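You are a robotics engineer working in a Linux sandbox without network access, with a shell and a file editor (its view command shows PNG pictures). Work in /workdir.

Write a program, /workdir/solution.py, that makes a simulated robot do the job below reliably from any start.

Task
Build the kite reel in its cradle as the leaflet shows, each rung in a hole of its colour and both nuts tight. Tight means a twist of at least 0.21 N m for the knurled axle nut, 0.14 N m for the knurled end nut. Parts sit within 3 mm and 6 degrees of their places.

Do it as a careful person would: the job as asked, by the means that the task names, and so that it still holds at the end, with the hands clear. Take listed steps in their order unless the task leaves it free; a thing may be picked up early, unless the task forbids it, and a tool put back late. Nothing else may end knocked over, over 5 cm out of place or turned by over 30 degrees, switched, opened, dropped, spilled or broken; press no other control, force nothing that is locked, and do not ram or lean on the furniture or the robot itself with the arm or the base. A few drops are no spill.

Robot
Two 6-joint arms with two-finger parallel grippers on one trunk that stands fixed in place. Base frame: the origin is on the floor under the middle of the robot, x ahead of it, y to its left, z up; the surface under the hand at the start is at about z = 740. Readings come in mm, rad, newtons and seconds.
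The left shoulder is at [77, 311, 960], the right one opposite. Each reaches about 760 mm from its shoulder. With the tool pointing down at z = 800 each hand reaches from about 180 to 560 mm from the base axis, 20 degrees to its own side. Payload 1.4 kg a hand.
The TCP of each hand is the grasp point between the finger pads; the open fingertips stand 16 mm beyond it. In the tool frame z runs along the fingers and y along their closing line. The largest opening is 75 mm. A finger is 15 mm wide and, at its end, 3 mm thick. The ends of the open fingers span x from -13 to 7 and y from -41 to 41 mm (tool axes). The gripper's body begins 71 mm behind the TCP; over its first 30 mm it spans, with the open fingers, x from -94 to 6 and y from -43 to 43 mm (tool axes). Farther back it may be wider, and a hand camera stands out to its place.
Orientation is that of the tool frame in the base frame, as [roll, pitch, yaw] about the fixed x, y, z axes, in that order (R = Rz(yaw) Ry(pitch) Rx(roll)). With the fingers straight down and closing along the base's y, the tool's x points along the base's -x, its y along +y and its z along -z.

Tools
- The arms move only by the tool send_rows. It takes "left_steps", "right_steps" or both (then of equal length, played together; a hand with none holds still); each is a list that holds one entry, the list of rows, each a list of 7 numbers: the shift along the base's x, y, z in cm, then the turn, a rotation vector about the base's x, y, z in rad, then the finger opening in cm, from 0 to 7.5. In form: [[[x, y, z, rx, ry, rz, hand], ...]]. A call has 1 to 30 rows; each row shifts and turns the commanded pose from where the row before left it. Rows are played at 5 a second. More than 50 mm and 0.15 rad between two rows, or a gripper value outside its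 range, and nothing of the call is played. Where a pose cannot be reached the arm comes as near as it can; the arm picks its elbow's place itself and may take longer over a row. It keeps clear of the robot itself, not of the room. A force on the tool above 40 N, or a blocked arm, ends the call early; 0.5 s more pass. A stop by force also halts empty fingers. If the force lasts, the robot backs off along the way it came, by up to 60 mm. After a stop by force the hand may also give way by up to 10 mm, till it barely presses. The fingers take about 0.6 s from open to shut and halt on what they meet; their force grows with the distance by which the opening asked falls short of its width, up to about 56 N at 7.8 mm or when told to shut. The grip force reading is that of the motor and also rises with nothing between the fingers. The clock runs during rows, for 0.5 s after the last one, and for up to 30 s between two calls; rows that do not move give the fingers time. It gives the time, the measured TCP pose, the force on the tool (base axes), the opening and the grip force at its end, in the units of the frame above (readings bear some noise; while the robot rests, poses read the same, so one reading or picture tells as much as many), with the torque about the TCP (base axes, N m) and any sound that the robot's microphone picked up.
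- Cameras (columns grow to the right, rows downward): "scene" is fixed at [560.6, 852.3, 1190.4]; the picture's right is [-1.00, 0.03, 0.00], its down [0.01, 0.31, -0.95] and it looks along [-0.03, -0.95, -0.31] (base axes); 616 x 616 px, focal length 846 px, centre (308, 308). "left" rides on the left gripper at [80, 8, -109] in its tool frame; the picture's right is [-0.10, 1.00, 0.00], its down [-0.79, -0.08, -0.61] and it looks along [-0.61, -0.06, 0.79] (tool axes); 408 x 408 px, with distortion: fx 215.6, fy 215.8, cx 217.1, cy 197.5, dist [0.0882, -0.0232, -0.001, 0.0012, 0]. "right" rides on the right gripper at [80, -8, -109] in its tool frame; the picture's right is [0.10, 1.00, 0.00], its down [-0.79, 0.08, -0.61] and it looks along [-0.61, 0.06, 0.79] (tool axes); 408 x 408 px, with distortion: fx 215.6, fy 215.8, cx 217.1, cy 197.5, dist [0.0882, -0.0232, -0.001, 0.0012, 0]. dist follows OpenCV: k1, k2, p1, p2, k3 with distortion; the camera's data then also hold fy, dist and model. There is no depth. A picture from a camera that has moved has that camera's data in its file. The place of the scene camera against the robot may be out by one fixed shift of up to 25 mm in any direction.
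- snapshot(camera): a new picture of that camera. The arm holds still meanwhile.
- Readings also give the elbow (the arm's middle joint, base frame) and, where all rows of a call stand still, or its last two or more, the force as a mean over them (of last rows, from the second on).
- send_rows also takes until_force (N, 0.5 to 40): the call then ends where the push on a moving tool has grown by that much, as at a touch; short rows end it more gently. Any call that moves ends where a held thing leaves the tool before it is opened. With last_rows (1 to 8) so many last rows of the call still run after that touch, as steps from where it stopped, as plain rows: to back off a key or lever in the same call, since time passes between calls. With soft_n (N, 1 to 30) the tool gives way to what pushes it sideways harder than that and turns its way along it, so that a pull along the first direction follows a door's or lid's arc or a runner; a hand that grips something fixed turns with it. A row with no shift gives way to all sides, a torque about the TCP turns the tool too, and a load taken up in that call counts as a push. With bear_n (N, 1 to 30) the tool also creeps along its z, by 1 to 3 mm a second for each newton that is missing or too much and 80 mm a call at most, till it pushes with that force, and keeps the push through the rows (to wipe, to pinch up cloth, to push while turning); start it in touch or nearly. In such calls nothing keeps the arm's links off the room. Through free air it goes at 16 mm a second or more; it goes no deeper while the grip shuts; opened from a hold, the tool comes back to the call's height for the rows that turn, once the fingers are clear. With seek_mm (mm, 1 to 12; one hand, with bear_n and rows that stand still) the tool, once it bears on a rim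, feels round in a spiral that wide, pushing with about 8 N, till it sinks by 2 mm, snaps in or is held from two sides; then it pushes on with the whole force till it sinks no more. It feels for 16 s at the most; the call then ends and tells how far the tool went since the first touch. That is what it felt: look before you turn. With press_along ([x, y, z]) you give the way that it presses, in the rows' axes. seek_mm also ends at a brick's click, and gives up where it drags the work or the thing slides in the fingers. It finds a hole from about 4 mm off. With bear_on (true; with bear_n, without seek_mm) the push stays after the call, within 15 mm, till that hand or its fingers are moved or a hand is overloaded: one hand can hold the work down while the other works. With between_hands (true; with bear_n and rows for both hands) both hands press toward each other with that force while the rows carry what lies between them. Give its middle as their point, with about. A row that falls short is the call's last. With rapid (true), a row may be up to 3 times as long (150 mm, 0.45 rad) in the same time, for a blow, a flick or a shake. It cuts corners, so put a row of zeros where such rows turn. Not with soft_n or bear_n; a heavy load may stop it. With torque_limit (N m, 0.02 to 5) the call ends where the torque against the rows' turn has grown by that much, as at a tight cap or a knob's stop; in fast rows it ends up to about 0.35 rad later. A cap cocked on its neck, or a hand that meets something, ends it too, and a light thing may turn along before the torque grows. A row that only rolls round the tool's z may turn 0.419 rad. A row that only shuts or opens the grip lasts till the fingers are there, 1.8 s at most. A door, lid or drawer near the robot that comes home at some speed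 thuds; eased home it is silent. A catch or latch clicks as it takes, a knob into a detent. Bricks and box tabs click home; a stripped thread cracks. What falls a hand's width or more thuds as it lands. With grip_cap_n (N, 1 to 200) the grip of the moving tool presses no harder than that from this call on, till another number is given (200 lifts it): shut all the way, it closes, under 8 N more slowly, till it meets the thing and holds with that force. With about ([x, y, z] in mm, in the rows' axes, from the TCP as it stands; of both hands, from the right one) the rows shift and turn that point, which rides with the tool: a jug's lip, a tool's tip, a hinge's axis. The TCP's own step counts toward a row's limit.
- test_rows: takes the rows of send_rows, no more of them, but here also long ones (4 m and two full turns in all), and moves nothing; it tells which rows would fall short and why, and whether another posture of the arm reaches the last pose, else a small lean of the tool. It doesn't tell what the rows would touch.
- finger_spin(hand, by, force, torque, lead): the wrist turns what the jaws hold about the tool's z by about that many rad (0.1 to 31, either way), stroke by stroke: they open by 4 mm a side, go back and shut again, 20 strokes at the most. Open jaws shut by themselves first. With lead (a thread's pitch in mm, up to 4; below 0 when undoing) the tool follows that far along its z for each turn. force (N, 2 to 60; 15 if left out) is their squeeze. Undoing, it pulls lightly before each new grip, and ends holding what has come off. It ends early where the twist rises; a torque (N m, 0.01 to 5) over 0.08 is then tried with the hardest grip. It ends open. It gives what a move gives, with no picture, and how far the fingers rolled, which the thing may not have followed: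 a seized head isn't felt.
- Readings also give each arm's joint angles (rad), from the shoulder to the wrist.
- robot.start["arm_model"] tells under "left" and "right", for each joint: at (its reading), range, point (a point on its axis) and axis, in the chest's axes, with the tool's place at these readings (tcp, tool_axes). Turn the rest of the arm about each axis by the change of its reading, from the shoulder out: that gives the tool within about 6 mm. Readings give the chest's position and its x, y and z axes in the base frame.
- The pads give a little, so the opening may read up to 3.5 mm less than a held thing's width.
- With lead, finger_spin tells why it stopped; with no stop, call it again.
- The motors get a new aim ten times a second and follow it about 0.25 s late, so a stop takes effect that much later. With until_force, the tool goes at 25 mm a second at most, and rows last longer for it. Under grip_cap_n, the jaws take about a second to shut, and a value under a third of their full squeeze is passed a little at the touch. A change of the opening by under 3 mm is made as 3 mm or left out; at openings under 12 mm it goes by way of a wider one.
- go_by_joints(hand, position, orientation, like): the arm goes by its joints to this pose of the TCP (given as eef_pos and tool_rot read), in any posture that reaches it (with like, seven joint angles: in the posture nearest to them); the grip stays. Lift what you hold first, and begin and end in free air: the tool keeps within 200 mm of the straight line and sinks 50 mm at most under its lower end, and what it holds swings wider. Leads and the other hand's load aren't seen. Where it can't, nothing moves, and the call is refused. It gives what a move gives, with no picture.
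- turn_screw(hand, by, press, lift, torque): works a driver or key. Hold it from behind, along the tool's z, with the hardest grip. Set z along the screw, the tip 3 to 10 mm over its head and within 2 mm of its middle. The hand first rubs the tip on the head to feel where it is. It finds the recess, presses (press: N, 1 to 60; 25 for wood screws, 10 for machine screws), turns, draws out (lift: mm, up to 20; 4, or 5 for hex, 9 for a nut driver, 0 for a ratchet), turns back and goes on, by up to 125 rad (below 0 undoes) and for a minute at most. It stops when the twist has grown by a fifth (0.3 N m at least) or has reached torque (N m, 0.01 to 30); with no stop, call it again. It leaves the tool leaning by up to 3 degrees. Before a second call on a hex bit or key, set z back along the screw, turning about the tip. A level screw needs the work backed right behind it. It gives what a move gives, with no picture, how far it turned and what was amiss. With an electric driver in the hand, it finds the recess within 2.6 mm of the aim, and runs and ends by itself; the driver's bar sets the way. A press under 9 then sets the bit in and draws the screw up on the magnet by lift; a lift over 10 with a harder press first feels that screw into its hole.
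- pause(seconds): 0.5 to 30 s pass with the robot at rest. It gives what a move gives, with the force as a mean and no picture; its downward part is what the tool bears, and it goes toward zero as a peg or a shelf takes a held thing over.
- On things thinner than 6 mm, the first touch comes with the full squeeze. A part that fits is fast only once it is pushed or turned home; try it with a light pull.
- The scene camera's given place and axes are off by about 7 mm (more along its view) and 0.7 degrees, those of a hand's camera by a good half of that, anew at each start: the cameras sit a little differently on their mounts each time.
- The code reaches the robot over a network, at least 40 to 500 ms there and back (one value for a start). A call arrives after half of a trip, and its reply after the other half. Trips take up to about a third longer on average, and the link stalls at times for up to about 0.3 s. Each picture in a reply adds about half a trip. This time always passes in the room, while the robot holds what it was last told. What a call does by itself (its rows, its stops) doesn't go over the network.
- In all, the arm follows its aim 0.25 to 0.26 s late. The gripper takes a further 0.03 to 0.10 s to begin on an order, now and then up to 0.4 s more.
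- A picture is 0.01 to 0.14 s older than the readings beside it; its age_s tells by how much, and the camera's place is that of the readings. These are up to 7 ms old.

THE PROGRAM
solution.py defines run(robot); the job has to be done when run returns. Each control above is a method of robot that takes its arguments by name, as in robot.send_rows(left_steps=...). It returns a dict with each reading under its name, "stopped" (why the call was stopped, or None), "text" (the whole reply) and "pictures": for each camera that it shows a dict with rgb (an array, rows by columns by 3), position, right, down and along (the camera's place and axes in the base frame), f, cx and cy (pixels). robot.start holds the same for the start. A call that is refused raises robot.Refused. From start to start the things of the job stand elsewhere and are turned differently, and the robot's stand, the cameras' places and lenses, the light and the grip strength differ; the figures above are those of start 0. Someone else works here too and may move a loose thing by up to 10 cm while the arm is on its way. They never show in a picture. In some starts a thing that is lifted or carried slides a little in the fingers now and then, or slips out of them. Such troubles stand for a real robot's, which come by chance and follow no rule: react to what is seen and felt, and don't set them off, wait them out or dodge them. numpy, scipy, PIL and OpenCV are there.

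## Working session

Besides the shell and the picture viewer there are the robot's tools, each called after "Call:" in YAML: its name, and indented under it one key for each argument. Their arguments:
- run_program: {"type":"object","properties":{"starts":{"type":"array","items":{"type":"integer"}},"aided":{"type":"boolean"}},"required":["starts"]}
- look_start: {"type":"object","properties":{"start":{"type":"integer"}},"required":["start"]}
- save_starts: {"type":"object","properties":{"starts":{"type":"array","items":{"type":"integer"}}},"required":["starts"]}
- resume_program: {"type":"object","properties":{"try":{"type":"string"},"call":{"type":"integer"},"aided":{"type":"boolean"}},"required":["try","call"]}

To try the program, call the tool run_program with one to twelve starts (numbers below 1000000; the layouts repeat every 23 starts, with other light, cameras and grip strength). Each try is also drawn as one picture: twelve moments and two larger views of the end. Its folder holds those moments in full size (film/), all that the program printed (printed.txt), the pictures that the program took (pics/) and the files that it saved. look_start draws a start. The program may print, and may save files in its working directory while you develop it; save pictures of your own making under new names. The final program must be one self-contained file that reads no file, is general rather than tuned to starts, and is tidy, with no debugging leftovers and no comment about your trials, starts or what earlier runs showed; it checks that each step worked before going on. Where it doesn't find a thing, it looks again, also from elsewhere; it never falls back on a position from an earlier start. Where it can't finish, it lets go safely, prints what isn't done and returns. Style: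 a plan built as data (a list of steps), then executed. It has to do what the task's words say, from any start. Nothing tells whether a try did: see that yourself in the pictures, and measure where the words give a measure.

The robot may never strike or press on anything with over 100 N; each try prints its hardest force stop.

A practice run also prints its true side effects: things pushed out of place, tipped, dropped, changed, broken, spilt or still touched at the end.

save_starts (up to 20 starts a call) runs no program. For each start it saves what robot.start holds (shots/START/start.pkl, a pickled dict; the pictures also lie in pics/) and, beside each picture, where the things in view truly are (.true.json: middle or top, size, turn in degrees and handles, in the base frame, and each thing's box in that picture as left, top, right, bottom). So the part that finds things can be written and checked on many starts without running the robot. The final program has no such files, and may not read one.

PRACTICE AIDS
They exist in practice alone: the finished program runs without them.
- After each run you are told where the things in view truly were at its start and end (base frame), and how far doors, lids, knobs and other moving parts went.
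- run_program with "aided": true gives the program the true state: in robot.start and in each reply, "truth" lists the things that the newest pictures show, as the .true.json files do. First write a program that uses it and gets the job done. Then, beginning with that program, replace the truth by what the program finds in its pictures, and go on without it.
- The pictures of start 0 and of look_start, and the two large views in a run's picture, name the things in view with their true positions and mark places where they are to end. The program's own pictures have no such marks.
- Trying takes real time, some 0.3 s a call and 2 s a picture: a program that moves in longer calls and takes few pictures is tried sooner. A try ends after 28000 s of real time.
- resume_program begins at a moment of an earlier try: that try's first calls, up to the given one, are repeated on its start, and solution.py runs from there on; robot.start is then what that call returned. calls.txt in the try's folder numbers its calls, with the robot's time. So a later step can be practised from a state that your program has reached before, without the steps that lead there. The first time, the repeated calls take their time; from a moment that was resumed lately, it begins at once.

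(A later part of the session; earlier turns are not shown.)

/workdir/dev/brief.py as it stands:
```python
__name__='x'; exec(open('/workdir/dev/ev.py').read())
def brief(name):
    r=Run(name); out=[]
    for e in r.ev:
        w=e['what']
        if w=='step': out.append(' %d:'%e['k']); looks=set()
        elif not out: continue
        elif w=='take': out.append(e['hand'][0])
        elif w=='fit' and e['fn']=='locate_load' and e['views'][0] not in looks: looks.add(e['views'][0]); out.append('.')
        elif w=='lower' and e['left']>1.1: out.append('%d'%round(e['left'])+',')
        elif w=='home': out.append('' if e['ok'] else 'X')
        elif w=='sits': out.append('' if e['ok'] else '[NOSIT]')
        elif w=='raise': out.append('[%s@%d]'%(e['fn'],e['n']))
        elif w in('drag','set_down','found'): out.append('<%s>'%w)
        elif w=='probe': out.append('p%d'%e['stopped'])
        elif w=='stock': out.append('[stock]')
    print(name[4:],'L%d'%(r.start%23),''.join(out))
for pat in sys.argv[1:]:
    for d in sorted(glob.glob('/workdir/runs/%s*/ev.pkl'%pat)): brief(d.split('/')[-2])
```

Call:
run_program:
  starts: [106,118,119,120,123,124,127,128,130,131,133,134]

```text
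start 106: the program ran to its end; ended at 1613 s after 727 calls; force stops 0; side effects: none; picture: runs/029_start106/film.png
truly, at the start (base frame, mm): red rung middle [474.0, 264.0, 782.0], turned -85.0 degrees; green rung middle [478.0, 222.0, 782.0], turned -85.0 degrees; red rung middle [485.0, 139.0, 782.0], turned -85.0 degrees; green rung middle [529.0, 185.0, 782.0], turned -85.0 degrees; red rung middle [525.0, 227.0, 782.0], turned -85.0 degrees; green rung middle [481.0, 181.0, 782.0], turned -85.0 degrees; red rung middle [533.0, 143.0, 782.0], turned -85.0 degrees; green rung middle [521.0, 269.0, 782.0], turned -85.0 degrees; top cheek middle [695.0, -236.0, 752.0], turned 178.0 degrees; hub tube middle [663.0, 344.0, 765.0], turned 169.0 degrees; steel washer middle [483.0, -121.0, 757.0], turned -80.0 degrees; finger guard middle [771.0, 157.0, 757.0], turned -63.0 degrees; rubber sleeve middle [745.0, -107.0, 775.0], turned 46.0 degrees; nylon washer middle [500.0, -219.0, 757.0], turned -80.0 degrees; knurled axle nut middle [595.0, -119.0, 747.0], turned -16.0 degrees; knurled end nut middle [540.0, -293.0, 755.0], turned -89.0 degrees
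truly, at the end (base frame, mm): red rung middle [619.0, -52.0, 817.0], turned -111.0 degrees; green rung middle [656.0, -38.0, 817.0], turned -50.0 degrees; red rung middle [569.0, 1.0, 817.0], turned -116.0 degrees; green rung middle [583.0, -36.0, 817.0], turned -113.0 degrees; top cheek middle [621.0, 0.0, 853.0], turned 178.0 degrees; hub tube middle [621.0, 0.0, 817.0], turned 87.0 degrees; steel washer middle [621.0, 0.0, 867.0], turned -62.0 degrees; finger guard middle [620.0, 1.0, 885.0], turned -81.0 degrees; rubber sleeve middle [620.0, 0.0, 923.0], turned 60.0 degrees; nylon washer middle [621.0, 0.0, 960.0], turned -60.0 degrees; knurled axle nut middle [621.0, 0.0, 876.0], turned -81.0 degrees; knurled end nut middle [621.0, 0.0, 973.0], turned 2.0 degrees; end cap middle [512.0, 414.0, 759.0], turned -90.0 degrees; end cap middle [512.0, 458.0, 759.0], turned -90.0 degrees; end cap middle [512.0, 502.0, 759.0], turned -90.0 degrees; spacer tube middle [568.0, 414.0, 778.0], turned -90.0 degrees
The reel is built.
calls 727 cpu 80 last step 17

start 118: the program ran to its end; ended at 1390 s after 747 calls; force stops 0; side effects: none; picture: runs/029_start118/film.png
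truly, at the start (base frame, mm): red rung middle [481.0, 275.0, 782.0], turned -88.0 degrees; green rung middle [482.0, 233.0, 782.0], turned -88.0 degrees; red rung middle [485.0, 149.0, 782.0], turned -88.0 degrees; green rung middle [531.0, 193.0, 782.0], turned -88.0 degrees; red rung middle [530.0, 235.0, 782.0], turned -88.0 degrees; green rung middle [483.0, 191.0, 782.0], turned -88.0 degrees; red rung middle [533.0, 151.0, 782.0], turned -88.0 degrees; green rung middle [529.0, 276.0, 782.0], turned -88.0 degrees; top cheek middle [644.0, -226.0, 752.0], turned -108.0 degrees; hub tube middle [579.0, 343.0, 765.0], turned 64.0 degrees; steel washer middle [462.0, -168.0, 757.0], turned -85.0 degrees; finger guard middle [686.0, 147.0, 757.0], turned -97.0 degrees; rubber sleeve middle [401.0, 278.0, 775.0], turned 60.0 degrees; nylon washer middle [471.0, -267.0, 757.0], turned -85.0 degrees; knurled axle nut middle [706.0, 36.0, 747.0], turned 2.0 degrees; knurled end nut middle [434.0, -43.0, 749.0], turned 9.0 degrees
truly, at the end (base frame, mm): red rung middle [570.0, 52.0, 817.0], turned -100.0 degrees; green rung middle [607.0, 37.0, 817.0], turned -151.0 degrees; red rung middle [622.0, 1.0, 817.0], turned -59.0 degrees; green rung middle [534.0, -36.0, 817.0], turned -97.0 degrees; red rung middle [518.0, 0.0, 817.0], turned -128.0 degrees; green rung middle [607.0, -36.0, 817.0], turned -87.0 degrees; red rung middle [571.0, -51.0, 817.0], turned -115.0 degrees; green rung middle [533.0, 37.0, 817.0], turned -108.0 degrees; top cheek middle [570.0, 0.0, 853.0], turned -135.0 degrees; hub tube middle [570.0, 0.0, 817.0], turned 29.0 degrees; steel washer middle [570.0, 0.0, 867.0], turned -89.0 degrees; finger guard middle [686.0, 147.0, 757.0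], turned -97.0 degrees; rubber sleeve middle [404.0, 280.0, 775.0], turned 60.0 degrees; nylon washer middle [471.0, -267.0, 757.0], turned -85.0 degrees; knurled axle nut middle [571.0, 0.0, 876.0], turned 24.0 degrees; knurled end nut middle [434.0, -43.0, 749.0], turned 9.0 degrees
Could not fit the axle nut yet: the left arm was held back by its reach or by the other arm.
Looking for it, as the axle nut slipped out of the fingers.
Could not fit the axle nut yet: the axle nut does not sit in its place.
Could not fit the axle nut yet: the axle nut is no longer where it was.
Could not fit the axle nut yet: the axle nut does not sit in its place.
Could not fit the axle nut yet: no axle nut is to be seen.
Stopped: 5 tries to fit the axle nut failed. Not done: fit the axle nut; tighten the axle nut; fit the finger guard; fit the rubber sleeve; fit the nylon washer; fit the end nut; tighten the end nut.
calls 747 cpu 145 last step 11

start 119: the program ran to its end; ended at 1542 s after 736 calls; force stops 0; side effects: none; picture: runs/029_start119/film.png
truly, at the start (base frame, mm): red rung middle [442.0, 316.0, 782.0], turned -106.0 degrees; green rung middle [431.0, 276.0, 782.0], turned -106.0 degrees; red rung middle [407.0, 195.0, 782.0], turned -106.0 degrees; green rung middle [465.0, 222.0, 782.0], turned -106.0 degrees; red rung middle [477.0, 263.0, 782.0], turned -106.0 degrees; green rung middle [419.0, 236.0, 782.0], turned -106.0 degrees; red rung middle [453.0, 182.0, 782.0], turned -106.0 degrees; green rung middle [488.0, 303.0, 782.0], turned -106.0 degrees; top cheek middle [637.0, -147.0, 752.0], turned -177.0 degrees; hub tube middle [702.0, 28.0, 765.0], turned 101.0 degrees; steel washer middle [432.0, -111.0, 757.0], turned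 -89.0 degrees; finger guard middle [703.0, 226.0, 757.0], turned -91.0 degrees; rubber sleeve middle [386.0, 391.0, 775.0], turned -11.0 degrees; nylon washer middle [434.0, -211.0, 757.0], turned -89.0 degrees; knurled axle nut middle [748.0, -43.0, 747.0], turned 0.0 degrees; knurled end nut middle [515.0, -265.0, 749.0], turned -61.0 degrees
truly, at the end (base frame, mm): red rung middle [571.0, 103.0, 817.0], turned -118.0 degrees; green rung middle [535.0, 88.0, 817.0], turned -128.0 degrees; red rung middle [519.0, 51.0, 817.0], turned -135.0 degrees; red rung middle [570.0, -1.0, 817.0], turned -72.0 degrees; green rung middle [608.0, 86.0, 817.0], turned -150.0 degrees; red rung middle [623.0, 50.0, 817.0], turned -95.0 degrees; green rung middle [533.0, 14.0, 817.0], turned -136.0 degrees; top cheek middle [571.0, 51.0, 853.0], turned 179.0 degrees; hub tube middle [571.0, 51.0, 817.0], turned 124.0 degrees; steel washer middle [571.0, 51.0, 867.0], turned -61.0 degrees; finger guard middle [570.0, 50.0, 885.0], turned -121.0 degrees; rubber sleeve middle [571.0, 51.0, 923.0], turned -52.0 degrees; nylon washer middle [570.0, 51.0, 960.0], turned -71.0 degrees; knurled axle nut middle [571.0, 50.0, 876.0], turned -27.0 degrees; knurled end nut middle [571.0, 50.0, 973.0], turned -23.0 degrees; end cap middle [462.0, 464.0, 759.0], turned -90.0 degrees
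The reel is built.
calls 736 cpu 96 last step 17

start 120: the program ran to its end; ended at 1457 s after 737 calls; force stops 0; side effects: none; picture: runs/029_start120/film.png
truly, at the start (base frame, mm): red rung middle [471.0, 220.0, 782.0], turned -88.0 degrees; green rung middle [473.0, 178.0, 782.0], turned -88.0 degrees; red rung middle [477.0, 94.0, 782.0], turned -88.0 degrees; green rung middle [523.0, 138.0, 782.0], turned -88.0 degrees; red rung middle [521.0, 180.0, 782.0], turned -88.0 degrees; green rung middle [475.0, 136.0, 782.0], turned -88.0 degrees; red rung middle [525.0, 96.0, 782.0], turned -88.0 degrees; green rung middle [519.0, 222.0, 782.0], turned -88.0 degrees; top cheek middle [637.0, -239.0, 752.0], turned 3.0 degrees; hub tube middle [721.0, 182.0, 765.0], turned -129.0 degrees; steel washer middle [427.0, -212.0, 757.0], turned -96.0 degrees; finger guard middle [625.0, 96.0, 757.0], turned -83.0 degrees; rubber sleeve middle [701.0, 271.0, 775.0], turned -179.0 degrees; nylon washer middle [417.0, -311.0, 757.0], turned -96.0 degrees; knurled axle nut middle [461.0, -82.0, 747.0], turned 131.0 degrees; knurled end nut middle [526.0, -353.0, 749.0], turned 83.0 degrees
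truly, at the end (base frame, mm): red rung middle [622.0, -50.0, 817.0], turned -149.0 degrees; green rung middle [607.0, -13.0, 817.0], turned -132.0 degrees; green rung middle [607.0, -87.0, 817.0], turned -52.0 degrees; red rung middle [570.0, -102.0, 817.0], turned -95.0 degrees; green rung middle [533.0, -86.0, 817.0], turned -115.0 degrees; top cheek middle [570.0, -50.0, 853.0], turned -1.0 degrees; hub tube middle [570.0, -49.0, 817.0], turned -135.0 degrees; steel washer middle [570.0, -50.0, 867.0], turned -89.0 degrees; finger guard middle [569.0, -50.0, 885.0], turned -59.0 degrees; rubber sleeve middle [569.0, -50.0, 923.0], turned 141.0 degrees; nylon washer middle [570.0, -50.0, 960.0], turned -63.0 degrees; knurled end nut middle [570.0, -50.0, 973.0], turned 96.0 degrees; end cap middle [462.0, 452.0, 759.0], turned -90.0 degrees; nut board middle [420.0, -287.0, 747.0], turned -96.0 degrees; end cap middle [462.0, 496.0, 759.0], turned -90.0 degrees; spacer tube middle [518.0, 408.0, 778.0], turned -90.0 degrees
The reel is built.
calls 737 cpu 80 last step 17

start 123: the program ran to its end; ended at 1714 s after 716 calls; force stops 0; side effects: none; picture: runs/029_start123/film.png
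truly, at the start (base frame, mm): red rung middle [456.0, 358.0, 782.0], turned -98.0 degrees; green rung middle [449.0, 316.0, 782.0], turned -98.0 degrees; red rung middle [437.0, 233.0, 782.0], turned -98.0 degrees; green rung middle [491.0, 267.0, 782.0], turned -98.0 degrees; red rung middle [497.0, 309.0, 782.0], turned -98.0 degrees; green rung middle [443.0, 274.0, 782.0], turned -98.0 degrees; red rung middle [484.0, 226.0, 782.0], turned -98.0 degrees; green rung middle [503.0, 350.0, 782.0], turned -98.0 degrees; top cheek middle [666.0, -171.0, 752.0], turned -100.0 degrees; hub tube middle [748.0, 316.0, 765.0], turned 99.0 degrees; steel washer middle [404.0, -106.0, 757.0], turned -85.0 degrees; finger guard middle [648.0, 209.0, 757.0], turned -93.0 degrees; rubber sleeve middle [731.0, 130.0, 775.0], turned 91.0 degrees; nylon washer middle [413.0, -205.0, 757.0], turned -85.0 degrees; knurled axle nut middle [410.0, 78.0, 747.0], turned 56.0 degrees; knurled end nut middle [502.0, -112.0, 749.0], turned 132.0 degrees
truly, at the end (base frame, mm): red rung middle [572.0, 102.0, 817.0], turned -126.0 degrees; red rung middle [623.0, 49.0, 817.0], turned -86.0 degrees; green rung middle [533.0, 14.0, 817.0], turned -129.0 degrees; red rung middle [519.0, 51.0, 817.0], turned -133.0 degrees; green rung middle [607.0, 13.0, 817.0], turned -103.0 degrees; red rung middle [569.0, -2.0, 817.0], turned -122.0 degrees; green rung middle [535.0, 88.0, 817.0], turned -129.0 degrees; top cheek middle [571.0, 50.0, 853.0], turned -91.0 degrees; hub tube middle [571.0, 50.0, 817.0], turned 95.0 degrees; steel washer middle [571.0, 50.0, 867.0], turned -60.0 degrees; finger guard middle [570.0, 50.0, 885.0], turned -59.0 degrees; rubber sleeve middle [571.0,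 51.0, 923.0], turned 89.0 degrees; nylon washer middle [570.0, 50.0, 960.0], turned -56.0 degrees; knurled axle nut middle [571.0, 50.0, 876.0], turned 56.0 degrees; knurled end nut middle [571.0, 50.0, 973.0], turned 153.0 degrees; end cap middle [462.0, 464.0, 759.0], turned -90.0 degrees
Could not fit the axle nut yet: the axle nut is no longer where it was.
The reel is built.
calls 716 cpu 79 last step 17

start 124: the program ran to its end; ended at 1875 s after 809 calls; force stops 0; side effects: none; picture: runs/029_start124/film.png
truly, at the start (base frame, mm): red rung middle [491.0, 228.0, 782.0], turned -89.0 degrees; green rung middle [492.0, 186.0, 782.0], turned -89.0 degrees; red rung middle [493.0, 102.0, 782.0], turned -89.0 degrees; green rung middle [540.0, 145.0, 782.0], turned -89.0 degrees; red rung middle [540.0, 187.0, 782.0], turned -89.0 degrees; green rung middle [492.0, 144.0, 782.0], turned -89.0 degrees; red rung middle [541.0, 103.0, 782.0], turned -89.0 degrees; green rung middle [539.0, 229.0, 782.0], turned -89.0 degrees; top cheek middle [646.0, -274.0, 752.0], turned -49.0 degrees; hub tube middle [396.0, 273.0, 765.0], turned 22.0 degrees; steel washer middle [487.0, -208.0, 757.0], turned -89.0 degrees; finger guard middle [626.0, 121.0, 757.0], turned -92.0 degrees; rubber sleeve middle [802.0, 204.0, 775.0], turned 163.0 degrees; nylon washer middle [489.0, -308.0, 757.0], turned -89.0 degrees; knurled axle nut middle [408.0, -125.0, 747.0], turned -69.0 degrees; knurled end nut middle [506.0, -374.0, 757.0], turned 155.0 degrees
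truly, at the end (base frame, mm): red rung middle [622.0, -50.0, 817.0], turned -63.0 degrees; green rung middle [533.0, -86.0, 817.0], turned -125.0 degrees; red rung middle [518.0, -49.0, 817.0], turned -109.0 degrees; green rung middle [607.0, -87.0, 817.0], turned -85.0 degrees; red rung middle [570.0, -101.0, 817.0], turned -100.0 degrees; green rung middle [534.0, -12.0, 817.0], turned -116.0 degrees; top cheek middle [570.0, -49.0, 853.0], turned -46.0 degrees; hub tube middle [570.0, -49.0, 817.0], turned -12.0 degrees; steel washer middle [571.0, -49.0, 867.0], turned -60.0 degrees; finger guard middle [570.0, -50.0, 885.0], turned -154.0 degrees; rubber sleeve middle [570.0, -49.0, 923.0], turned 146.0 degrees; nylon washer middle [570.0, -49.0, 960.0], turned -65.0 degrees; knurled axle nut middle [571.0, -50.0, 876.0], turned -68.0 degrees; knurled end nut middle [571.0, -50.0, 973.0], turned -162.0 degrees; end cap middle [462.0, 408.0, 759.0], turned -90.0 degrees; end cap middle [462.0, 364.0, 759.0], turned -90.0 degrees
Could not fit the axle nut yet: the axle nut is no longer where it was.
The reel is built.
calls 809 cpu 93 last step 17

start 127: the program ran to its end; ended at 1460 s after 702 calls; force stops 0; side effects: none; picture: runs/029_start127/film.png
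truly, at the start (base frame, mm): red rung middle [467.0, 317.0, 782.0], turned -100.0 degrees; green rung middle [459.0, 276.0, 782.0], turned -100.0 degrees; red rung middle [445.0, 193.0, 782.0], turned -100.0 degrees; green rung middle [500.0, 226.0, 782.0], turned -100.0 degrees; red rung middle [507.0, 268.0, 782.0], turned -100.0 degrees; green rung middle [452.0, 234.0, 782.0], turned -100.0 degrees; red rung middle [492.0, 185.0, 782.0], turned -100.0 degrees; green rung middle [514.0, 309.0, 782.0], turned -100.0 degrees; top cheek middle [681.0, -274.0, 752.0], turned 158.0 degrees; hub tube middle [572.0, 163.0, 765.0], turned 4.0 degrees; steel washer middle [436.0, -127.0, 757.0], turned -68.0 degrees; finger guard middle [661.0, 187.0, 757.0], turned -93.0 degrees; rubber sleeve middle [582.0, 306.0, 775.0], turned -32.0 degrees; nylon washer middle [472.0, -220.0, 757.0], turned -68.0 degrees; knurled axle nut middle [392.0, -12.0, 747.0], turned 11.0 degrees; knurled end nut middle [455.0, 84.0, 749.0], turned -37.0 degrees
truly, at the end (base frame, mm): red rung middle [571.0, 51.0, 817.0], turned -131.0 degrees; green rung middle [607.0, -38.0, 817.0], turned -106.0 degrees; red rung middle [623.0, -1.0, 817.0], turned -172.0 degrees; green rung middle [534.0, 36.0, 817.0], turned -115.0 degrees; red rung middle [519.0, 0.0, 817.0], turned -127.0 degrees; green rung middle [608.0, 36.0, 817.0], turned -142.0 degrees; red rung middle [570.0, -53.0, 817.0], turned -126.0 degrees; green rung middle [533.0, -37.0, 817.0], turned -131.0 degrees; top cheek middle [571.0, -1.0, 853.0], turned 180.0 degrees; hub tube middle [571.0, 0.0, 817.0], turned -13.0 degrees; steel washer middle [570.0, -1.0, 867.0], turned -50.0 degrees; finger guard middle [571.0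, 0.0, 885.0], turned -148.0 degrees; rubber sleeve middle [570.0, 0.0, 923.0], turned -145.0 degrees; nylon washer middle [571.0, -1.0, 960.0], turned -33.0 degrees; knurled axle nut middle [570.0, 0.0, 876.0], turned -27.0 degrees; knurled end nut middle [570.0, 0.0, 973.0], turned -43.0 degrees
The reel is built.
calls 702 cpu 94 last step 17

start 128: the program ran to its end; ended at 1462 s after 701 calls; force stops 0; side effects: none; picture: runs/029_start128/film.png
truly, at the start (base frame, mm): red rung middle [477.0, 322.0, 782.0], turned -86.0 degrees; green rung middle [479.0, 280.0, 782.0], turned -86.0 degrees; red rung middle [484.0, 196.0, 782.0], turned -86.0 degrees; green rung middle [530.0, 241.0, 782.0], turned -86.0 degrees; red rung middle [527.0, 283.0, 782.0], turned -86.0 degrees; green rung middle [482.0, 238.0, 782.0], turned -86.0 degrees; red rung middle [532.0, 199.0, 782.0], turned -86.0 degrees; green rung middle [525.0, 325.0, 782.0], turned -86.0 degrees; top cheek middle [684.0, -212.0, 752.0], turned -150.0 degrees; hub tube middle [725.0, 129.0, 765.0], turned -41.0 degrees; steel washer middle [514.0, -166.0, 757.0], turned -98.0 degrees; finger guard middle [647.0, 202.0, 757.0], turned -96.0 degrees; rubber sleeve middle [737.0, 77.0, 775.0], turned 53.0 degrees; nylon washer middle [501.0, -265.0, 757.0], turned -98.0 degrees; knurled axle nut middle [421.0, -36.0, 747.0], turned 168.0 degrees; knurled end nut middle [389.0, -163.0, 749.0], turned 75.0 degrees
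truly, at the end (base frame, mm): red rung middle [570.0, 52.0, 817.0], turned -113.0 degrees; green rung middle [607.0, 36.0, 817.0], turned -137.0 degrees; red rung middle [622.0, -1.0, 817.0], turned -57.0 degrees; green rung middle [533.0, 37.0, 817.0], turned -125.0 degrees; red rung middle [518.0, 0.0, 817.0], turned -111.0 degrees; green rung middle [606.0, -38.0, 817.0], turned -97.0 degrees; red rung middle [569.0, -52.0, 817.0], turned -113.0 degrees; green rung middle [532.0, -37.0, 817.0], turned -120.0 degrees; top cheek middle [570.0, 0.0, 853.0], turned -136.0 degrees; hub tube middle [570.0, 0.0, 817.0], turned -68.0 degrees; steel washer middle [570.0, 0.0, 867.0], turned -81.0 degrees; finger guard middle [569.0, -1.0, 885.0], turned -152.0 degrees; rubber sleeve middle [569.0, 0.0, 923.0], turned 44.0 degrees; nylon washer middle [569.0, 0.0, 960.0], turned -67.0 degrees; knurled axle nut middle [570.0, 0.0, 876.0], turned 140.0 degrees; knurled end nut middle [570.0, 0.0, 973.0], turned 88.0 degrees
The reel is built.
calls 701 cpu 97 last step 17

start 130: the program ran to its end; ended at 1565 s after 759 calls; force stops 0; side effects: none; picture: runs/029_start130/film.png
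truly, at the start (base frame, mm): red rung middle [530.0, 299.0, 782.0], turned -106.0 degrees; green rung middle [519.0, 259.0, 782.0], turned -106.0 degrees; red rung middle [496.0, 178.0, 782.0], turned -106.0 degrees; green rung middle [553.0, 205.0, 782.0], turned -106.0 degrees; red rung middle [565.0, 245.0, 782.0], turned -106.0 degrees; green rung middle [507.0, 218.0, 782.0], turned -106.0 degrees; red rung middle [542.0, 165.0, 782.0], turned -106.0 degrees; green rung middle [576.0, 286.0, 782.0], turned -106.0 degrees; top cheek middle [757.0, -238.0, 752.0], turned 107.0 degrees; hub tube middle [432.0, 203.0, 765.0], turned -116.0 degrees; steel washer middle [512.0, -134.0, 757.0], turned -103.0 degrees; finger guard middle [667.0, 156.0, 757.0], turned -92.0 degrees; rubber sleeve middle [663.0, 337.0, 775.0], turned 23.0 degrees; nylon washer middle [489.0, -231.0, 757.0], turned -103.0 degrees; knurled axle nut middle [449.0, -5.0, 747.0], turned -131.0 degrees; knurled end nut middle [606.0, -215.0, 749.0], turned -30.0 degrees
truly, at the end (base frame, mm): red rung middle [622.0, 52.0, 817.0], turned -133.0 degrees; green rung middle [658.0, 36.0, 817.0], turned -154.0 degrees; green rung middle [583.0, -36.0, 817.0], turned -118.0 degrees; red rung middle [568.0, 1.0, 817.0], turned -133.0 degrees; green rung middle [584.0, 37.0, 817.0], turned -133.0 degrees; top cheek middle [620.0, 0.0, 853.0], turned 134.0 degrees; hub tube middle [621.0, 0.0, 817.0], turned -152.0 degrees; steel washer middle [620.0, 0.0, 867.0], turned -124.0 degrees; finger guard middle [621.0, 0.0, 885.0], turned -57.0 degrees; rubber sleeve middle [621.0, 0.0, 923.0], turned -30.0 degrees; nylon washer middle [621.0, 0.0, 960.0], turned -74.0 degrees; knurled axle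 nut middle [621.0, 0.0, 876.0], turned -162.0 degrees; knurled end nut middle [621.0, 0.0, 973.0], turned -49.0 degrees; end cap middle [512.0, 414.0, 759.0], turned -90.0 degrees; end cap middle [512.0, 458.0, 759.0], turned -90.0 degrees; spacer tube middle [568.0, 414.0, 778.0], turned -90.0 degrees
The reel is built.
calls 759 cpu 99 last step 17

start 131: the program ran to its end; ended at 1698 s after 715 calls; force stops 0; side effects: none; picture: runs/029_start131/film.png
truly, at the start (base frame, mm): red rung middle [490.0, 360.0, 782.0], turned -90.0 degrees; green rung middle [490.0, 318.0, 782.0], turned -90.0 degrees; red rung middle [490.0, 234.0, 782.0], turned -90.0 degrees; green rung middle [538.0, 276.0, 782.0], turned -90.0 degrees; red rung middle [538.0, 318.0, 782.0], turned -90.0 degrees; green rung middle [490.0, 276.0, 782.0], turned -90.0 degrees; red rung middle [538.0, 234.0, 782.0], turned -90.0 degrees; green rung middle [538.0, 360.0, 782.0], turned -90.0 degrees; top cheek middle [680.0, -191.0, 752.0], turned -101.0 degrees; hub tube middle [727.0, 159.0, 765.0], turned -44.0 degrees; steel washer middle [513.0, -97.0, 757.0], turned -85.0 degrees; finger guard middle [626.0, 216.0, 757.0], turned -93.0 degrees; rubber sleeve middle [425.0, 318.0, 775.0], turned -87.0 degrees; nylon washer middle [521.0, -197.0, 757.0], turned -85.0 degrees; knurled axle nut middle [405.0, 26.0, 747.0], turned 62.0 degrees; knurled end nut middle [417.0, -163.0, 749.0], turned -81.0 degrees
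truly, at the end (base frame, mm): red rung middle [569.0, -1.0, 817.0], turned -95.0 degrees; green rung middle [608.0, 86.0, 817.0], turned -158.0 degrees; red rung middle [622.0, 49.0, 817.0], turned -71.0 degrees; green rung middle [535.0, 88.0, 817.0], turned -141.0 degrees; red rung middle [519.0, 52.0, 817.0], turned -132.0 degrees; green rung middle [606.0, 13.0, 817.0], turned -103.0 degrees; red rung middle [572.0, 103.0, 817.0], turned -109.0 degrees; green rung middle [533.0, 14.0, 817.0], turned -125.0 degrees; top cheek middle [570.0, 51.0, 853.0], turned -91.0 degrees; hub tube middle [570.0, 51.0, 817.0], turned -69.0 degrees; steel washer middle [571.0, 51.0, 867.0], turned -60.0 degrees; finger guard middle [570.0, 50.0, 885.0], turned -135.0 degrees; rubber sleeve middle [571.0, 51.0, 923.0], turned -115.0 degrees; nylon washer middle [571.0, 51.0, 960.0], turned -52.0 degrees; knurled axle nut middle [571.0, 50.0, 876.0], turned 57.0 degrees; knurled end nut middle [571.0, 50.0, 973.0], turned -51.0 degrees
The reel is built.
calls 715 cpu 87 last step 17

start 133: the program ran to its end; ended at 1652 s after 786 calls; force stops 0; side effects: none; picture: runs/029_start133/film.png
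truly, at the start (base frame, mm): red rung middle [498.0, 180.0, 782.0], turned -105.0 degrees; green rung middle [487.0, 139.0, 782.0], turned -105.0 degrees; red rung middle [465.0, 58.0, 782.0], turned -105.0 degrees; green rung middle [522.0, 86.0, 782.0], turned -105.0 degrees; red rung middle [533.0, 127.0, 782.0], turned -105.0 degrees; green rung middle [476.0, 99.0, 782.0], turned -105.0 degrees; red rung middle [511.0, 46.0, 782.0], turned -105.0 degrees; green rung middle [544.0, 167.0, 782.0], turned -105.0 degrees; top cheek middle [700.0, -305.0, 752.0], turned -90.0 degrees; hub tube middle [762.0, 197.0, 765.0], turned 26.0 degrees; steel washer middle [470.0, -157.0, 757.0], turned -89.0 degrees; finger guard middle [679.0, 62.0, 757.0], turned -89.0 degrees; rubber sleeve middle [622.0, 239.0, 775.0], turned -16.0 degrees; nylon washer middle [473.0, -257.0, 757.0], turned -89.0 degrees; knurled axle nut middle [430.0, -19.0, 747.0], turned 5.0 degrees; knurled end nut middle [546.0, -247.0, 749.0], turned 125.0 degrees
truly, at the end (base frame, mm): red rung middle [620.0, -48.0, 817.0], turned -168.0 degrees; green rung middle [656.0, -63.0, 817.0], turned -137.0 degrees; red rung middle [672.0, -100.0, 817.0], turned -79.0 degrees; green rung middle [583.0, -137.0, 817.0], turned -129.0 degrees; red rung middle [568.0, -100.0, 817.0], turned -134.0 degrees; green rung middle [657.0, -137.0, 817.0], turned -87.0 degrees; red rung middle [620.0, -152.0, 817.0], turned -122.0 degrees; green rung middle [583.0, -63.0, 817.0], turned -125.0 degrees; top cheek middle [620.0, -100.0, 853.0], turned -90.0 degrees; hub tube middle [620.0, -100.0, 817.0], turned -2.0 degrees; steel washer middle [620.0, -100.0, 867.0], turned -79.0 degrees; finger guard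 middle [620.0, -100.0, 885.0], turned -77.0 degrees; rubber sleeve middle [619.0, -100.0, 923.0], turned -68.0 degrees; nylon washer middle [620.0, -100.0, 960.0], turned -78.0 degrees; knurled axle nut middle [620.0, -100.0, 876.0], turned -33.0 degrees; knurled end nut middle [620.0, -100.0, 973.0], turned 106.0 degrees
Could not fit the end nut yet: the end nut is no longer where it was.
Could not fit the end nut yet: the end nut cannot be seated from this grip.
The reel is built.
calls 786 cpu 100 last step 17

start 134: the program ran to its end; ended at 483 s after 244 calls; force stops 0; side effects: none; picture: runs/029_start134/film.png
truly, at the start (base frame, mm): red rung middle [487.0, 327.0, 782.0], turned -113.0 degrees; green rung middle [471.0, 288.0, 782.0], turned -113.0 degrees; red rung middle [438.0, 211.0, 782.0], turned -113.0 degrees; green rung middle [499.0, 231.0, 782.0], turned -113.0 degrees; red rung middle [515.0, 270.0, 782.0], turned -113.0 degrees; green rung middle [454.0, 250.0, 782.0], turned -113.0 degrees; red rung middle [482.0, 192.0, 782.0], turned -113.0 degrees; green rung middle [531.0, 308.0, 782.0], turned -113.0 degrees; top cheek middle [642.0, -232.0, 752.0], turned -19.0 degrees; hub tube middle [731.0, 274.0, 765.0], turned 22.0 degrees; steel washer middle [485.0, -145.0, 757.0], turned -90.0 degrees; finger guard middle [640.0, 166.0, 757.0], turned -86.0 degrees; rubber sleeve middle [698.0, 19.0, 775.0], turned -51.0 degrees; nylon washer middle [485.0, -245.0, 757.0], turned -90.0 degrees; knurled axle nut middle [438.0, -64.0, 747.0], turned -156.0 degrees; knurled end nut middle [438.0, -151.0, 754.0], turned -87.0 degrees
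truly, at the end (base frame, mm): red rung middle [487.0, 327.0, 782.0], turned -113.0 degrees; green rung middle [471.0, 288.0, 782.0], turned -113.0 degrees; red rung middle [438.0, 211.0, 782.0], turned -113.0 degrees; green rung middle [499.0, 231.0, 782.0], turned -113.0 degrees; red rung middle [515.0, 270.0, 782.0], turned -113.0 degrees; green rung middle [454.0, 250.0, 782.0], turned -113.0 degrees; red rung middle [482.0, 192.0, 782.0], turned -113.0 degrees; green rung middle [531.0, 308.0, 782.0], turned -113.0 degrees; top cheek middle [642.0, -232.0, 752.0], turned -19.0 degrees; hub tube middle [569.0, 1.0, 817.0], turned 13.0 degrees; steel washer middle [485.0, -145.0, 757.0], turned -90.0 degrees; finger guard middle [640.0, 166.0, 757.0], turned -86.0 degrees; rubber sleeve middle [698.0, 19.0, 775.0], turned -51.0 degrees; nylon washer middle [485.0, -245.0, 757.0], turned -90.0 degrees; knurled axle nut middle [438.0, -64.0, 747.0], turned -156.0 degrees; knurled end nut middle [438.0, -151.0, 754.0], turned -87.0 degrees
Could not fit the red rung in hole 6 yet: the left arm cannot reach that far.
Could not fit the red rung in hole 6 yet: the left arm cannot reach that far.
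Could not fit the red rung in hole 6 yet: the left arm cannot reach that far.
Could not fit the red rung in hole 6 yet: the left arm cannot reach that far.
Could not fit the red rung in hole 6 yet: the left arm cannot reach that far.
Stopped: 5 tries to fit the red rung in hole 6 failed. Not done: fit the red rung in hole 6; fit the green rung in hole 7; fit the green rung in hole 5; fit the red rung in hole 0; fit the red rung in hole 4; fit the green rung in hole 1; fit the green rung in hole 3; fit the red rung in hole 2; fit the top cheek; fit the steel washer; fit the axle nut; tighten the axle nut; fit the finger guard; fit the rubber sleeve; fit the nylon washer; fit the end nut; tighten the end nut.
calls 244 cpu 75 last step 1
```

```bash
cd /workdir; rm -rf /tmp/src_029; cp -r src /tmp/src_029; python dev/brief.py 029; cat dev/ev.py
```

```text
start106 L14  -1: 0:l. 1:l.6,. 2:r.5,. 3:l.. 4:r.4,. 5:l.5,. 6:l.. 7:l.. 8:r.. 9:r..37,31,11,7, 10:r..12,10, 11:r. 12: 13:l. 14:r. 15:r..15,. 16:r... 17:
start118 L3  -1: 0:l. 1:r.. 2:r.. 3:l.. 4:r.. 5:l.4,. 6:r... 7:l.. 8:l.5,4,. 9:r.35, 10:r..9, 11:[take@438]<set_down>[stock]l[insert@484][put@484][NOSIT][stock]r[drag@531][bring_near@531]<set_down>[stock]r<drag><found><set_down><found>r..3,[NOSIT][NOSIT][stock][NOSIT]
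start119 L4  -1:r<drag><found><set_down><found> 0:l. 1:r.5,5,. 2:l.. 3:r.4,. 4:l.. 5:l... 6:r.. 7:l.. 8:r... 9:r..7, 10:l.8, 11:r. 12: 13:l. 14:l. 15:l.[NOSIT] 16:r.. 17:
start120 L5  -1: 0:l.86, 1:l.5,. 2:l.5,. 3:r.5,. 4:r.5,. 5:r.. 6:r..5,. 7:l.5,. 8:r.4,. 9:r.37,16,8,3, 10:r.10,8,4,X4, 11:r. 12: 13:l. 14:l.81,1, 15:r.. 16:r..3,. 17:
start123 L8  -1: 0:l. 1:r... 2:r.6,5,. 3:l.. 4:r.. 5:l.. 6:l.4,4,. 7:l.. 8:l.. 9:r.37,32,7,3, 10:l..104,9, 11:[take@416][stock]l. 12: 13:l. 14:l. 15:l. 16:l.. 17:
start124 L9  -1:l<set_down><found> 0:r.85,1, 1:r... 2:r..4,. 3:l.5,. 4:r.. 5:l.3,. 6:r.. 7:l.. 8:r.. 9:r.. 10:r.11,11, 11:[take@444][stock]r. 12: 13:l. 14:l.2, 15:r..12,11, 16:r.3,3,3,.X.3,3,2,.X.3,3,3,.X.4,4,4,.X... 17:
start127 L12  -1: 0:r.180,84, 1:l.4,. 2:l.5,. 3:r... 4:l.4,. 5:r.. 6:r... 7:l..3,. 8:l.. 9:r..35,7,3, 10:r.9,4,1, 11:r. 12: 13:l. 14:l.83,69, 15:r. 16:l.. 17:
start128 L13  -1: 0:l.180, 1:r.. 2:r... 3:l.3,. 4:r..4,. 5:l.. 6:l.5,. 7:l.. 8:l.. 9:r.65,37,32,8,4,2,X7,6,7,X7,3, 10:r.106,11, 11:r.2, 12: 13:l. 14:l. 15:r. 16:r... 17:
start130 L15  -1: 0:r..87,80,36,24,12,3,2,2, 1:r.. 2:r.4,. 3:l.4,. 4:r.3,. 5:l.3,. 6:r.. 7:l.5,. 8:l.5,. 9:r.36,8, 10:r..105,106,10,1, 11:r..3,3, 12: 13:l... 14:l..1, 15:r.12,11, 16:r... 17:
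start131 L16  -1: 0:l.86, 1:r..5,. 2:r.. 3:l.2,. 4:l..3,. 5:l.. 6:l.5,. 7:l.6,4,. 8:l... 9:r.35, 10:l. 11:l. 12: 13:l.84, 14:l.85, 15:r. 16:l.. 17:
start133 L18  -1: 0:l. 1:r.4,. 2:r.. 3:l.. 4:r.5,. 5:r.. 6:r... 7:l.4,. 8:r.4,3,. 9:r. 10:r.8, 11:r..5,4, 12: 13:l.71, 14:l. 15:r.9,6, 16:[take@620][stock]r[put@656]<set_down>[stock]r.. 17:
start134 L19  -1: 0:l.85,80,14,2, 1:[take@115][stock][take@147][stock][take@179][stock][take@211][stock][take@243]
import glob,pickle,sys,time,os,json
for f in sorted(glob.glob('/workdir/src/[0-9]*.py')): exec(compile(open(f).read(),f,'exec'))
np.set_printoptions(linewidth=220,suppress=True,precision=1)
from PIL import Image, ImageDraw
exec(open('/workdir/dev/layouts.py').read())
KN={k.name:k for k in KIT}
TN={'knurled axle nut':'axle nut','knurled end nut':'end nut'}
class Fake:
    def __init__(s,start): s.start=start
class Run:
    def __init__(s,name):
        d=glob.glob(f'/workdir/runs/{name}*')[0]; s.name=os.path.basename(d); s.start=int(s.name.split('start')[1].split('_')[0])
        s.log=pickle.load(open(d+'/log.pkl','rb')); s.ev=pickle.load(open(d+'/ev.pkl','rb')); s.ck=pickle.load(open(d+'/ckpt.pkl','rb'))
        s.st=s.ck[min(s.ck)][1]; s.disc=s.st['disc']; s.model={}
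        for h,a in s.st['arms'].items():
            m=s.model[h]=ArmModel(h); m.read_mount,m.wood=a['mount'],a['wood']; m.set(a['errors'])
        s.vinfo={e['n']:e for e in s.ev if e['what']=='view'}
        lay=s.start%23; xy=[v[1] for v in LAYOUTS.values() if v[0]==lay][0]
        t=shift(xy[0],xy[1],DISC_TOP)@turn(Z,rad(-45) if lay==0 else 0); t=t@turn(Z,np.round(rotation_between(t,s.disc)[2]/(np.pi/2))*np.pi/2)
        s.G=s.disc@inverse(t)
    def view(s,n):
        i=s.vinfo[n]; p=dict(s.log[n][2]['pictures'][i['hand']]); p['rgb']=cv2.imdecode(p['rgb'],1)
        v=View(p,s.model[i['hand']],i['hand'],i['gap'],i['slack']); v.rgb=p['rgb']; v.n=n; v.truth=s.log[n][2].get('truth') or []; return v
    def truth(s,ns,name,near):
        T=[t for n in ns for t in s.log[n][2].get('truth') or [] if TN.get(t['name'],t['name'])==name]
        if not T: return None
        t=min(T,key=lambda t:norm(carry(s.G,np.array([t['centre']],float))[0]-near)); return dict(t,at=carry(s.G,np.array([t['centre']],float))[0])
    def subjects(s,e,after=False):
        return [Subject({'rings':RINGS,'axle':AXLE,'?':SLEEVED_AXLE}.get(u['name']) or KN[u['name']].drums,u['pose' if after else 'before'],u['spread'] if np.ndim(u['spread'])==2 else np.diag(u['spread']),[Solid(c,f.astype(float)) for c,f in u['screens']],u.get('search',(9,))) for u in e['subjects']]
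    def tool(s,n,h):
        while h+'_eef_pos' not in s.log[n][2]: n-=1
        r=s.log[n][2]; T=shift(r[h+'_eef_pos']); T[:3,:3]=Rotation.from_euler('xyz',r[h+'_tool_rot']).as_matrix(); m=s.model[h]; return m.tool(m.true_joints(T))
    def crops(s,e,half=60,size=300,subjects=None):
        S=subjects or s.subjects(e,True); ims=[]
        for n in e['views']:
            v=s.view(n); marks=[(v.project(carry(u.pose,Trace(v,u.drums,u.pose,[*u.screens,*(b for o in S if o is not u for b in o.solids)]).points)),c) for u,c in zip(S,[(255,0,255),(0,255,255)])]
            ims.append(crop(v,v.project(place(S[0].pose)-[0,0,10]),half,marks,size,'%s %d'%(s.name[9:],n)))
        return ims
_SRC=open('/workdir/src/35_fit.py').read(); exec(_SRC[_SRC.index('def fit_poses'):]+"\n    for (i,k,trace),pixels in zip(traces,outlines(x)): vars(subjects[i]).setdefault('drawn',{})[k]=(pixels,trace.weight/(1+(trace.misfit(pixels)/0.9)**4))\n")
def drawn_crops(views,S,half=36,size=200,label=''):
    ims=[]
    for k,v in enumerate(views):
        marks=[]
        for u,c in zip(S,[(255,0,255),(0,255,255)]):
            if k in u.__dict__.get('drawn',{}): P,w=u.drawn[k]; marks+=[(P[w>0.4],c),(P[w<=0.4],(255,255,0))]
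        ims.append(crop(v,v.project(place(S[0].pose)-[0,0,6]),half,marks,size,label+' %d'%v.n))
    return ims
def crop(v,centre,half,marks=(),size=300,label='',gamma=0.75):
    c=np.round(centre).astype(int); k=size/(2*half)
    im=Image.fromarray(v.rgb).crop((c[0]-half,c[1]-half,c[0]+half,c[1]+half)).resize((size,size),Image.BICUBIC).point(lambda x:int(255*(x/255)**gamma)); d=ImageDraw.Draw(im)
    for P,col in marks:
        for p in (np.reshape(P,(-1,2))+0.5-c+half)*k: d.rectangle([p[0]-.5,p[1]-.5,p[0]+.5,p[1]+.5],fill=col)
    d.text((2,2),label,fill=(255,255,0)); return im
def sheet(ims,cols,out='/tmp/m.png'):
    w,h=ims[0].size; S=Image.new('RGB',(w*cols,h*((len(ims)+cols-1)//cols)))
    for i,m in enumerate(ims): S.paste(m,(w*(i%cols),h*(i//cols)))
    S.save(out)
def f1(v): return '('+','.join('%.1f'%x for x in v)+')'
def show(r,k0=0,k1=99,detail=True):
    k=-1; line=''
    for e in r.ev:
        w=e['what']
        if w=='step':
            k=e['k']
            if line: print(line)
            line='%d@%d %s:'%(k,e['n'],e['name'].replace('fit the ','')) if k0<=k<=k1 else ''
        if not k0<=k<=k1: continue
        if w=='fit':
            u=e['subjects'][0]; t=r.truth(e['views'],u['name'],place(u['pose']))
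            if e['fn'] in('line_up','locate_load'):
                m=e['subjects'][1]; loc=place(inverse(m['pose'])@u['pose']@shift(0,0,-KN[u['name']].height/2))[:2]
                tgt=HOLES[norm(HOLES[:,:2]-loc,axis=1).argmin(),:2] if m['name']=='rings' else 0
                line+=' L%.2f/%.2f m%.1f t%.0f'%(u['score'],m['score'],norm(loc-tgt),np.degrees(tilt_of(u['pose'])))+('/%d'%t['tilt'] if t else '')+(' e'+f1(place(u['pose'])-t['at']) if t and detail else '')
            else: line+=' %s%.2f'%(e['fn'][0].upper(),u['score'])+(f1(place(u['pose'])-t['at']) if t and detail else '')+(' dz%.1f t%.0f'%(u['pose'][2,3]-u['before'][2,3],np.degrees(tilt_of(u['pose']))) if e['fn']=='sits' else '')
        elif w=='take': line+=' |%s gap%.1f|'%(e['hand'][0],e['gap'])
        elif w=='lower': line+=' v%.1f'%e['left']
        elif w=='home': line+=' HOME' if e['ok'] else ' nothome'
        elif w=='sits': line+='' if e['ok'] else ' NOTSIT'
        elif w=='work_in': line+=' W%.1f'%e['left']
        elif w=='raise': line+=' !!%s@%d:%s'%(e['fn'],e['n'],e['text'][:70])
        elif w=='text': line+=' TEXT@%d[%s]'%(e['n'],' '.join(l for l in e['text'].split('\n') if 'ound' in l or 'icrophone' in l or 'stopped' in l)[:110])
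        elif w=='stock': line+=' STOCK@%d%s'%(e['n'],e['missing'])
        elif w in('set_down','drag'): line+=' %s@%d'%(w.upper(),e['n'])
    if line: print(line)
if __name__=='__main__':
    a=sys.argv; show(Run(a[1]),int(a[2]) if len(a)>2 else 0,int(a[3]) if len(a)>3 else 99,len(a)<=4)
```

```bash
cd /workdir; python dev/ev.py 029_start118 11 11; echo; python dev/ev.py 029_start134 -1 1; echo; python dev/ev.py 029_start123 11 11;  python dev/ev.py 029_start124 11 11; python dev/ev.py 029_start124 16 16; python dev/ev.py 029_start133 16 16; python dev/ev.py 029_start119 15 15
```

```text
11@425 axle nut: R0.55 R0.54 R0.51 TEXT@438[] !!take@438:Stopped('the left arm was held back by its reach or by the other arm') v-1.2 SET_DOWN@444 STOCK@473[] R0.55 R0.51 |l gap29.2| TEXT@483[stopped in row 9 (left hand): the held thing left the tool; the commanded pose is now the measured one] !!insert@484:Lost('the axle nut slipped out of the fingers') !!put@484:Lost('the axle nut slipped out of the fingers') S0.12 dz1.4 t1 NOTSIT STOCK@518[] R0.56 R0.53 |r gap25.8| R0.25 !!drag@531:Lost('the axle nut is no longer where it was') !!bring_near@531:Lost('the axle nut is no longer where it was') v-0.6 SET_DOWN@539 STOCK@568[] R0.61 R0.51 |r gap25.7| R0.22 DRAG@586 v-0.1 SET_DOWN@602 R0.36 R0.48 |r gap28.0| L0.61/0.62 m6.2 t4 L0.60/0.63 m0.9 t2 v3.4 v-2.3 W-2.3 HOME S0.23 dz-3.9 t1 NOTSIT S0.34 dz-5.9 t4 NOTSIT STOCK@741['axle nut'] S0.37 dz-5.0 t2 NOTSIT

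 STOCK@64[]
-1@64 gather the far parts:
0@64 hub tube: R0.53 R0.54 R0.52 |l gap21.3| L0.53/0.53 m1.8 t0 v85.4 v80.1 v13.5 v1.8 v-0.2 W-0.2 HOME S0.59 dz-0.8 t0
1@111 red rung in hole 6: R0.50 !!take@115:Trouble('the left arm cannot reach that far') STOCK@143[] R0.51 !!take@147:Trouble('the left arm cannot reach that far') STOCK@175[] R0.48 !!take@179:Trouble('the left arm cannot reach that far') STOCK@207[] R0.50 !!take@211:Trouble('the left arm cannot reach that far') STOCK@239[] R0.51 !!take@243:Trouble('the left arm cannot reach that far')

11@413 axle nut: R0.03 !!take@416:Lost('the axle nut is no longer where it was') STOCK@444[] R0.49 R0.56 R0.55 |l gap28.8| L0.45/0.65 m1.5 t1 L0.45/0.66 m4.9 t1 L0.48/0.65 m1.4 t1 L0.20/0.69 m0.9 t4 L0.15/0.66 m1.7 t5 L0.47/0.66 m1.4 t1 L0.32/0.65 m3.4 t12 L0.29/0.66 m1.4 t11 L0.33/0.66 m5.1 t26 L0.22/0.62 m2.9 t21 L0.36/0.68 m2.8 t10 L0.28/0.68 m0.9 t15 L0.24/0.69 m6.0 t28 L0.27/0.68 m2.5 t28 v-0.3 W-0.3 HOME S0.58 dz1.4 t2
11@441 axle nut: R0.07 !!take@444:Lost('the axle nut is no longer where it was') STOCK@472[] R0.54 R0.58 R0.56 |r gap29.1| L0.48/0.64 m2.0 t2 L0.41/0.61 m1.8 t4 L0.56/0.64 m2.3 t3 L0.14/0.59 m2.0 t1 L0.16/0.64 m2.1 t4 L0.41/0.64 m6.6 t5 L0.35/0.64 m3.2 t13 L0.34/0.64 m1.5 t13 L0.27/0.64 m5.2 t27 L0.20/0.60 m3.7 t21 L0.35/0.63 m3.3 t14 L0.32/0.62 m2.0 t15 L0.29/0.62 m5.0 t26 L0.30/0.61 m3.1 t27 v-1.2 W-1.2 HOME S0.60 dz0.9 t2
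16@660 end nut: R0.65 R0.61 |r gap27.0| L0.68/0.62 m2.8 t0 v3.2 v2.5 v2.6 W2.6 L0.73/0.62 m1.1 t1 nothome L0.74/0.60 m1.4 t1 v2.6 v2.6 v2.4 W2.4 L0.73/0.59 m1.1 t1 nothome L0.75/0.62 m1.2 t1 v3.4 v2.5 v2.6 W2.6 L0.74/0.61 m1.3 t1 nothome L0.74/0.64 m2.3 t0 v4.1 v3.8 v3.6 W3.6 L0.72/0.63 m1.0 t1 nothome L0.73/0.62 m2.1 t1 L0.74/0.58 m1.9 t2 v-0.1 W-0.1 L0.71/0.62 m1.0 t1 HOME S0.71 dz-1.0 t0
16@617 end nut: R0.00 !!take@620:Lost('the end nut is no longer where it was') STOCK@648[] R0.71 R0.73 |r gap26.7| !!put@656:Trouble('the end nut cannot be seated from this grip') v-0.2 SET_DOWN@662 STOCK@690[] R0.67 R0.70 |r gap27.0| L0.74/0.62 m2.4 t0 v0.4 W0.4 L0.71/0.59 m0.6 t0 HOME S0.69 dz-0.1 t0
15@612 nylon washer: R0.76 R0.84 R0.83 |l gap20.8| L0.84/0.78 m2.9 t1 v-0.7 W-0.7 HOME S0.23 dz-0.1 t0 NOTSIT S0.62 dz-0.4 t2
```

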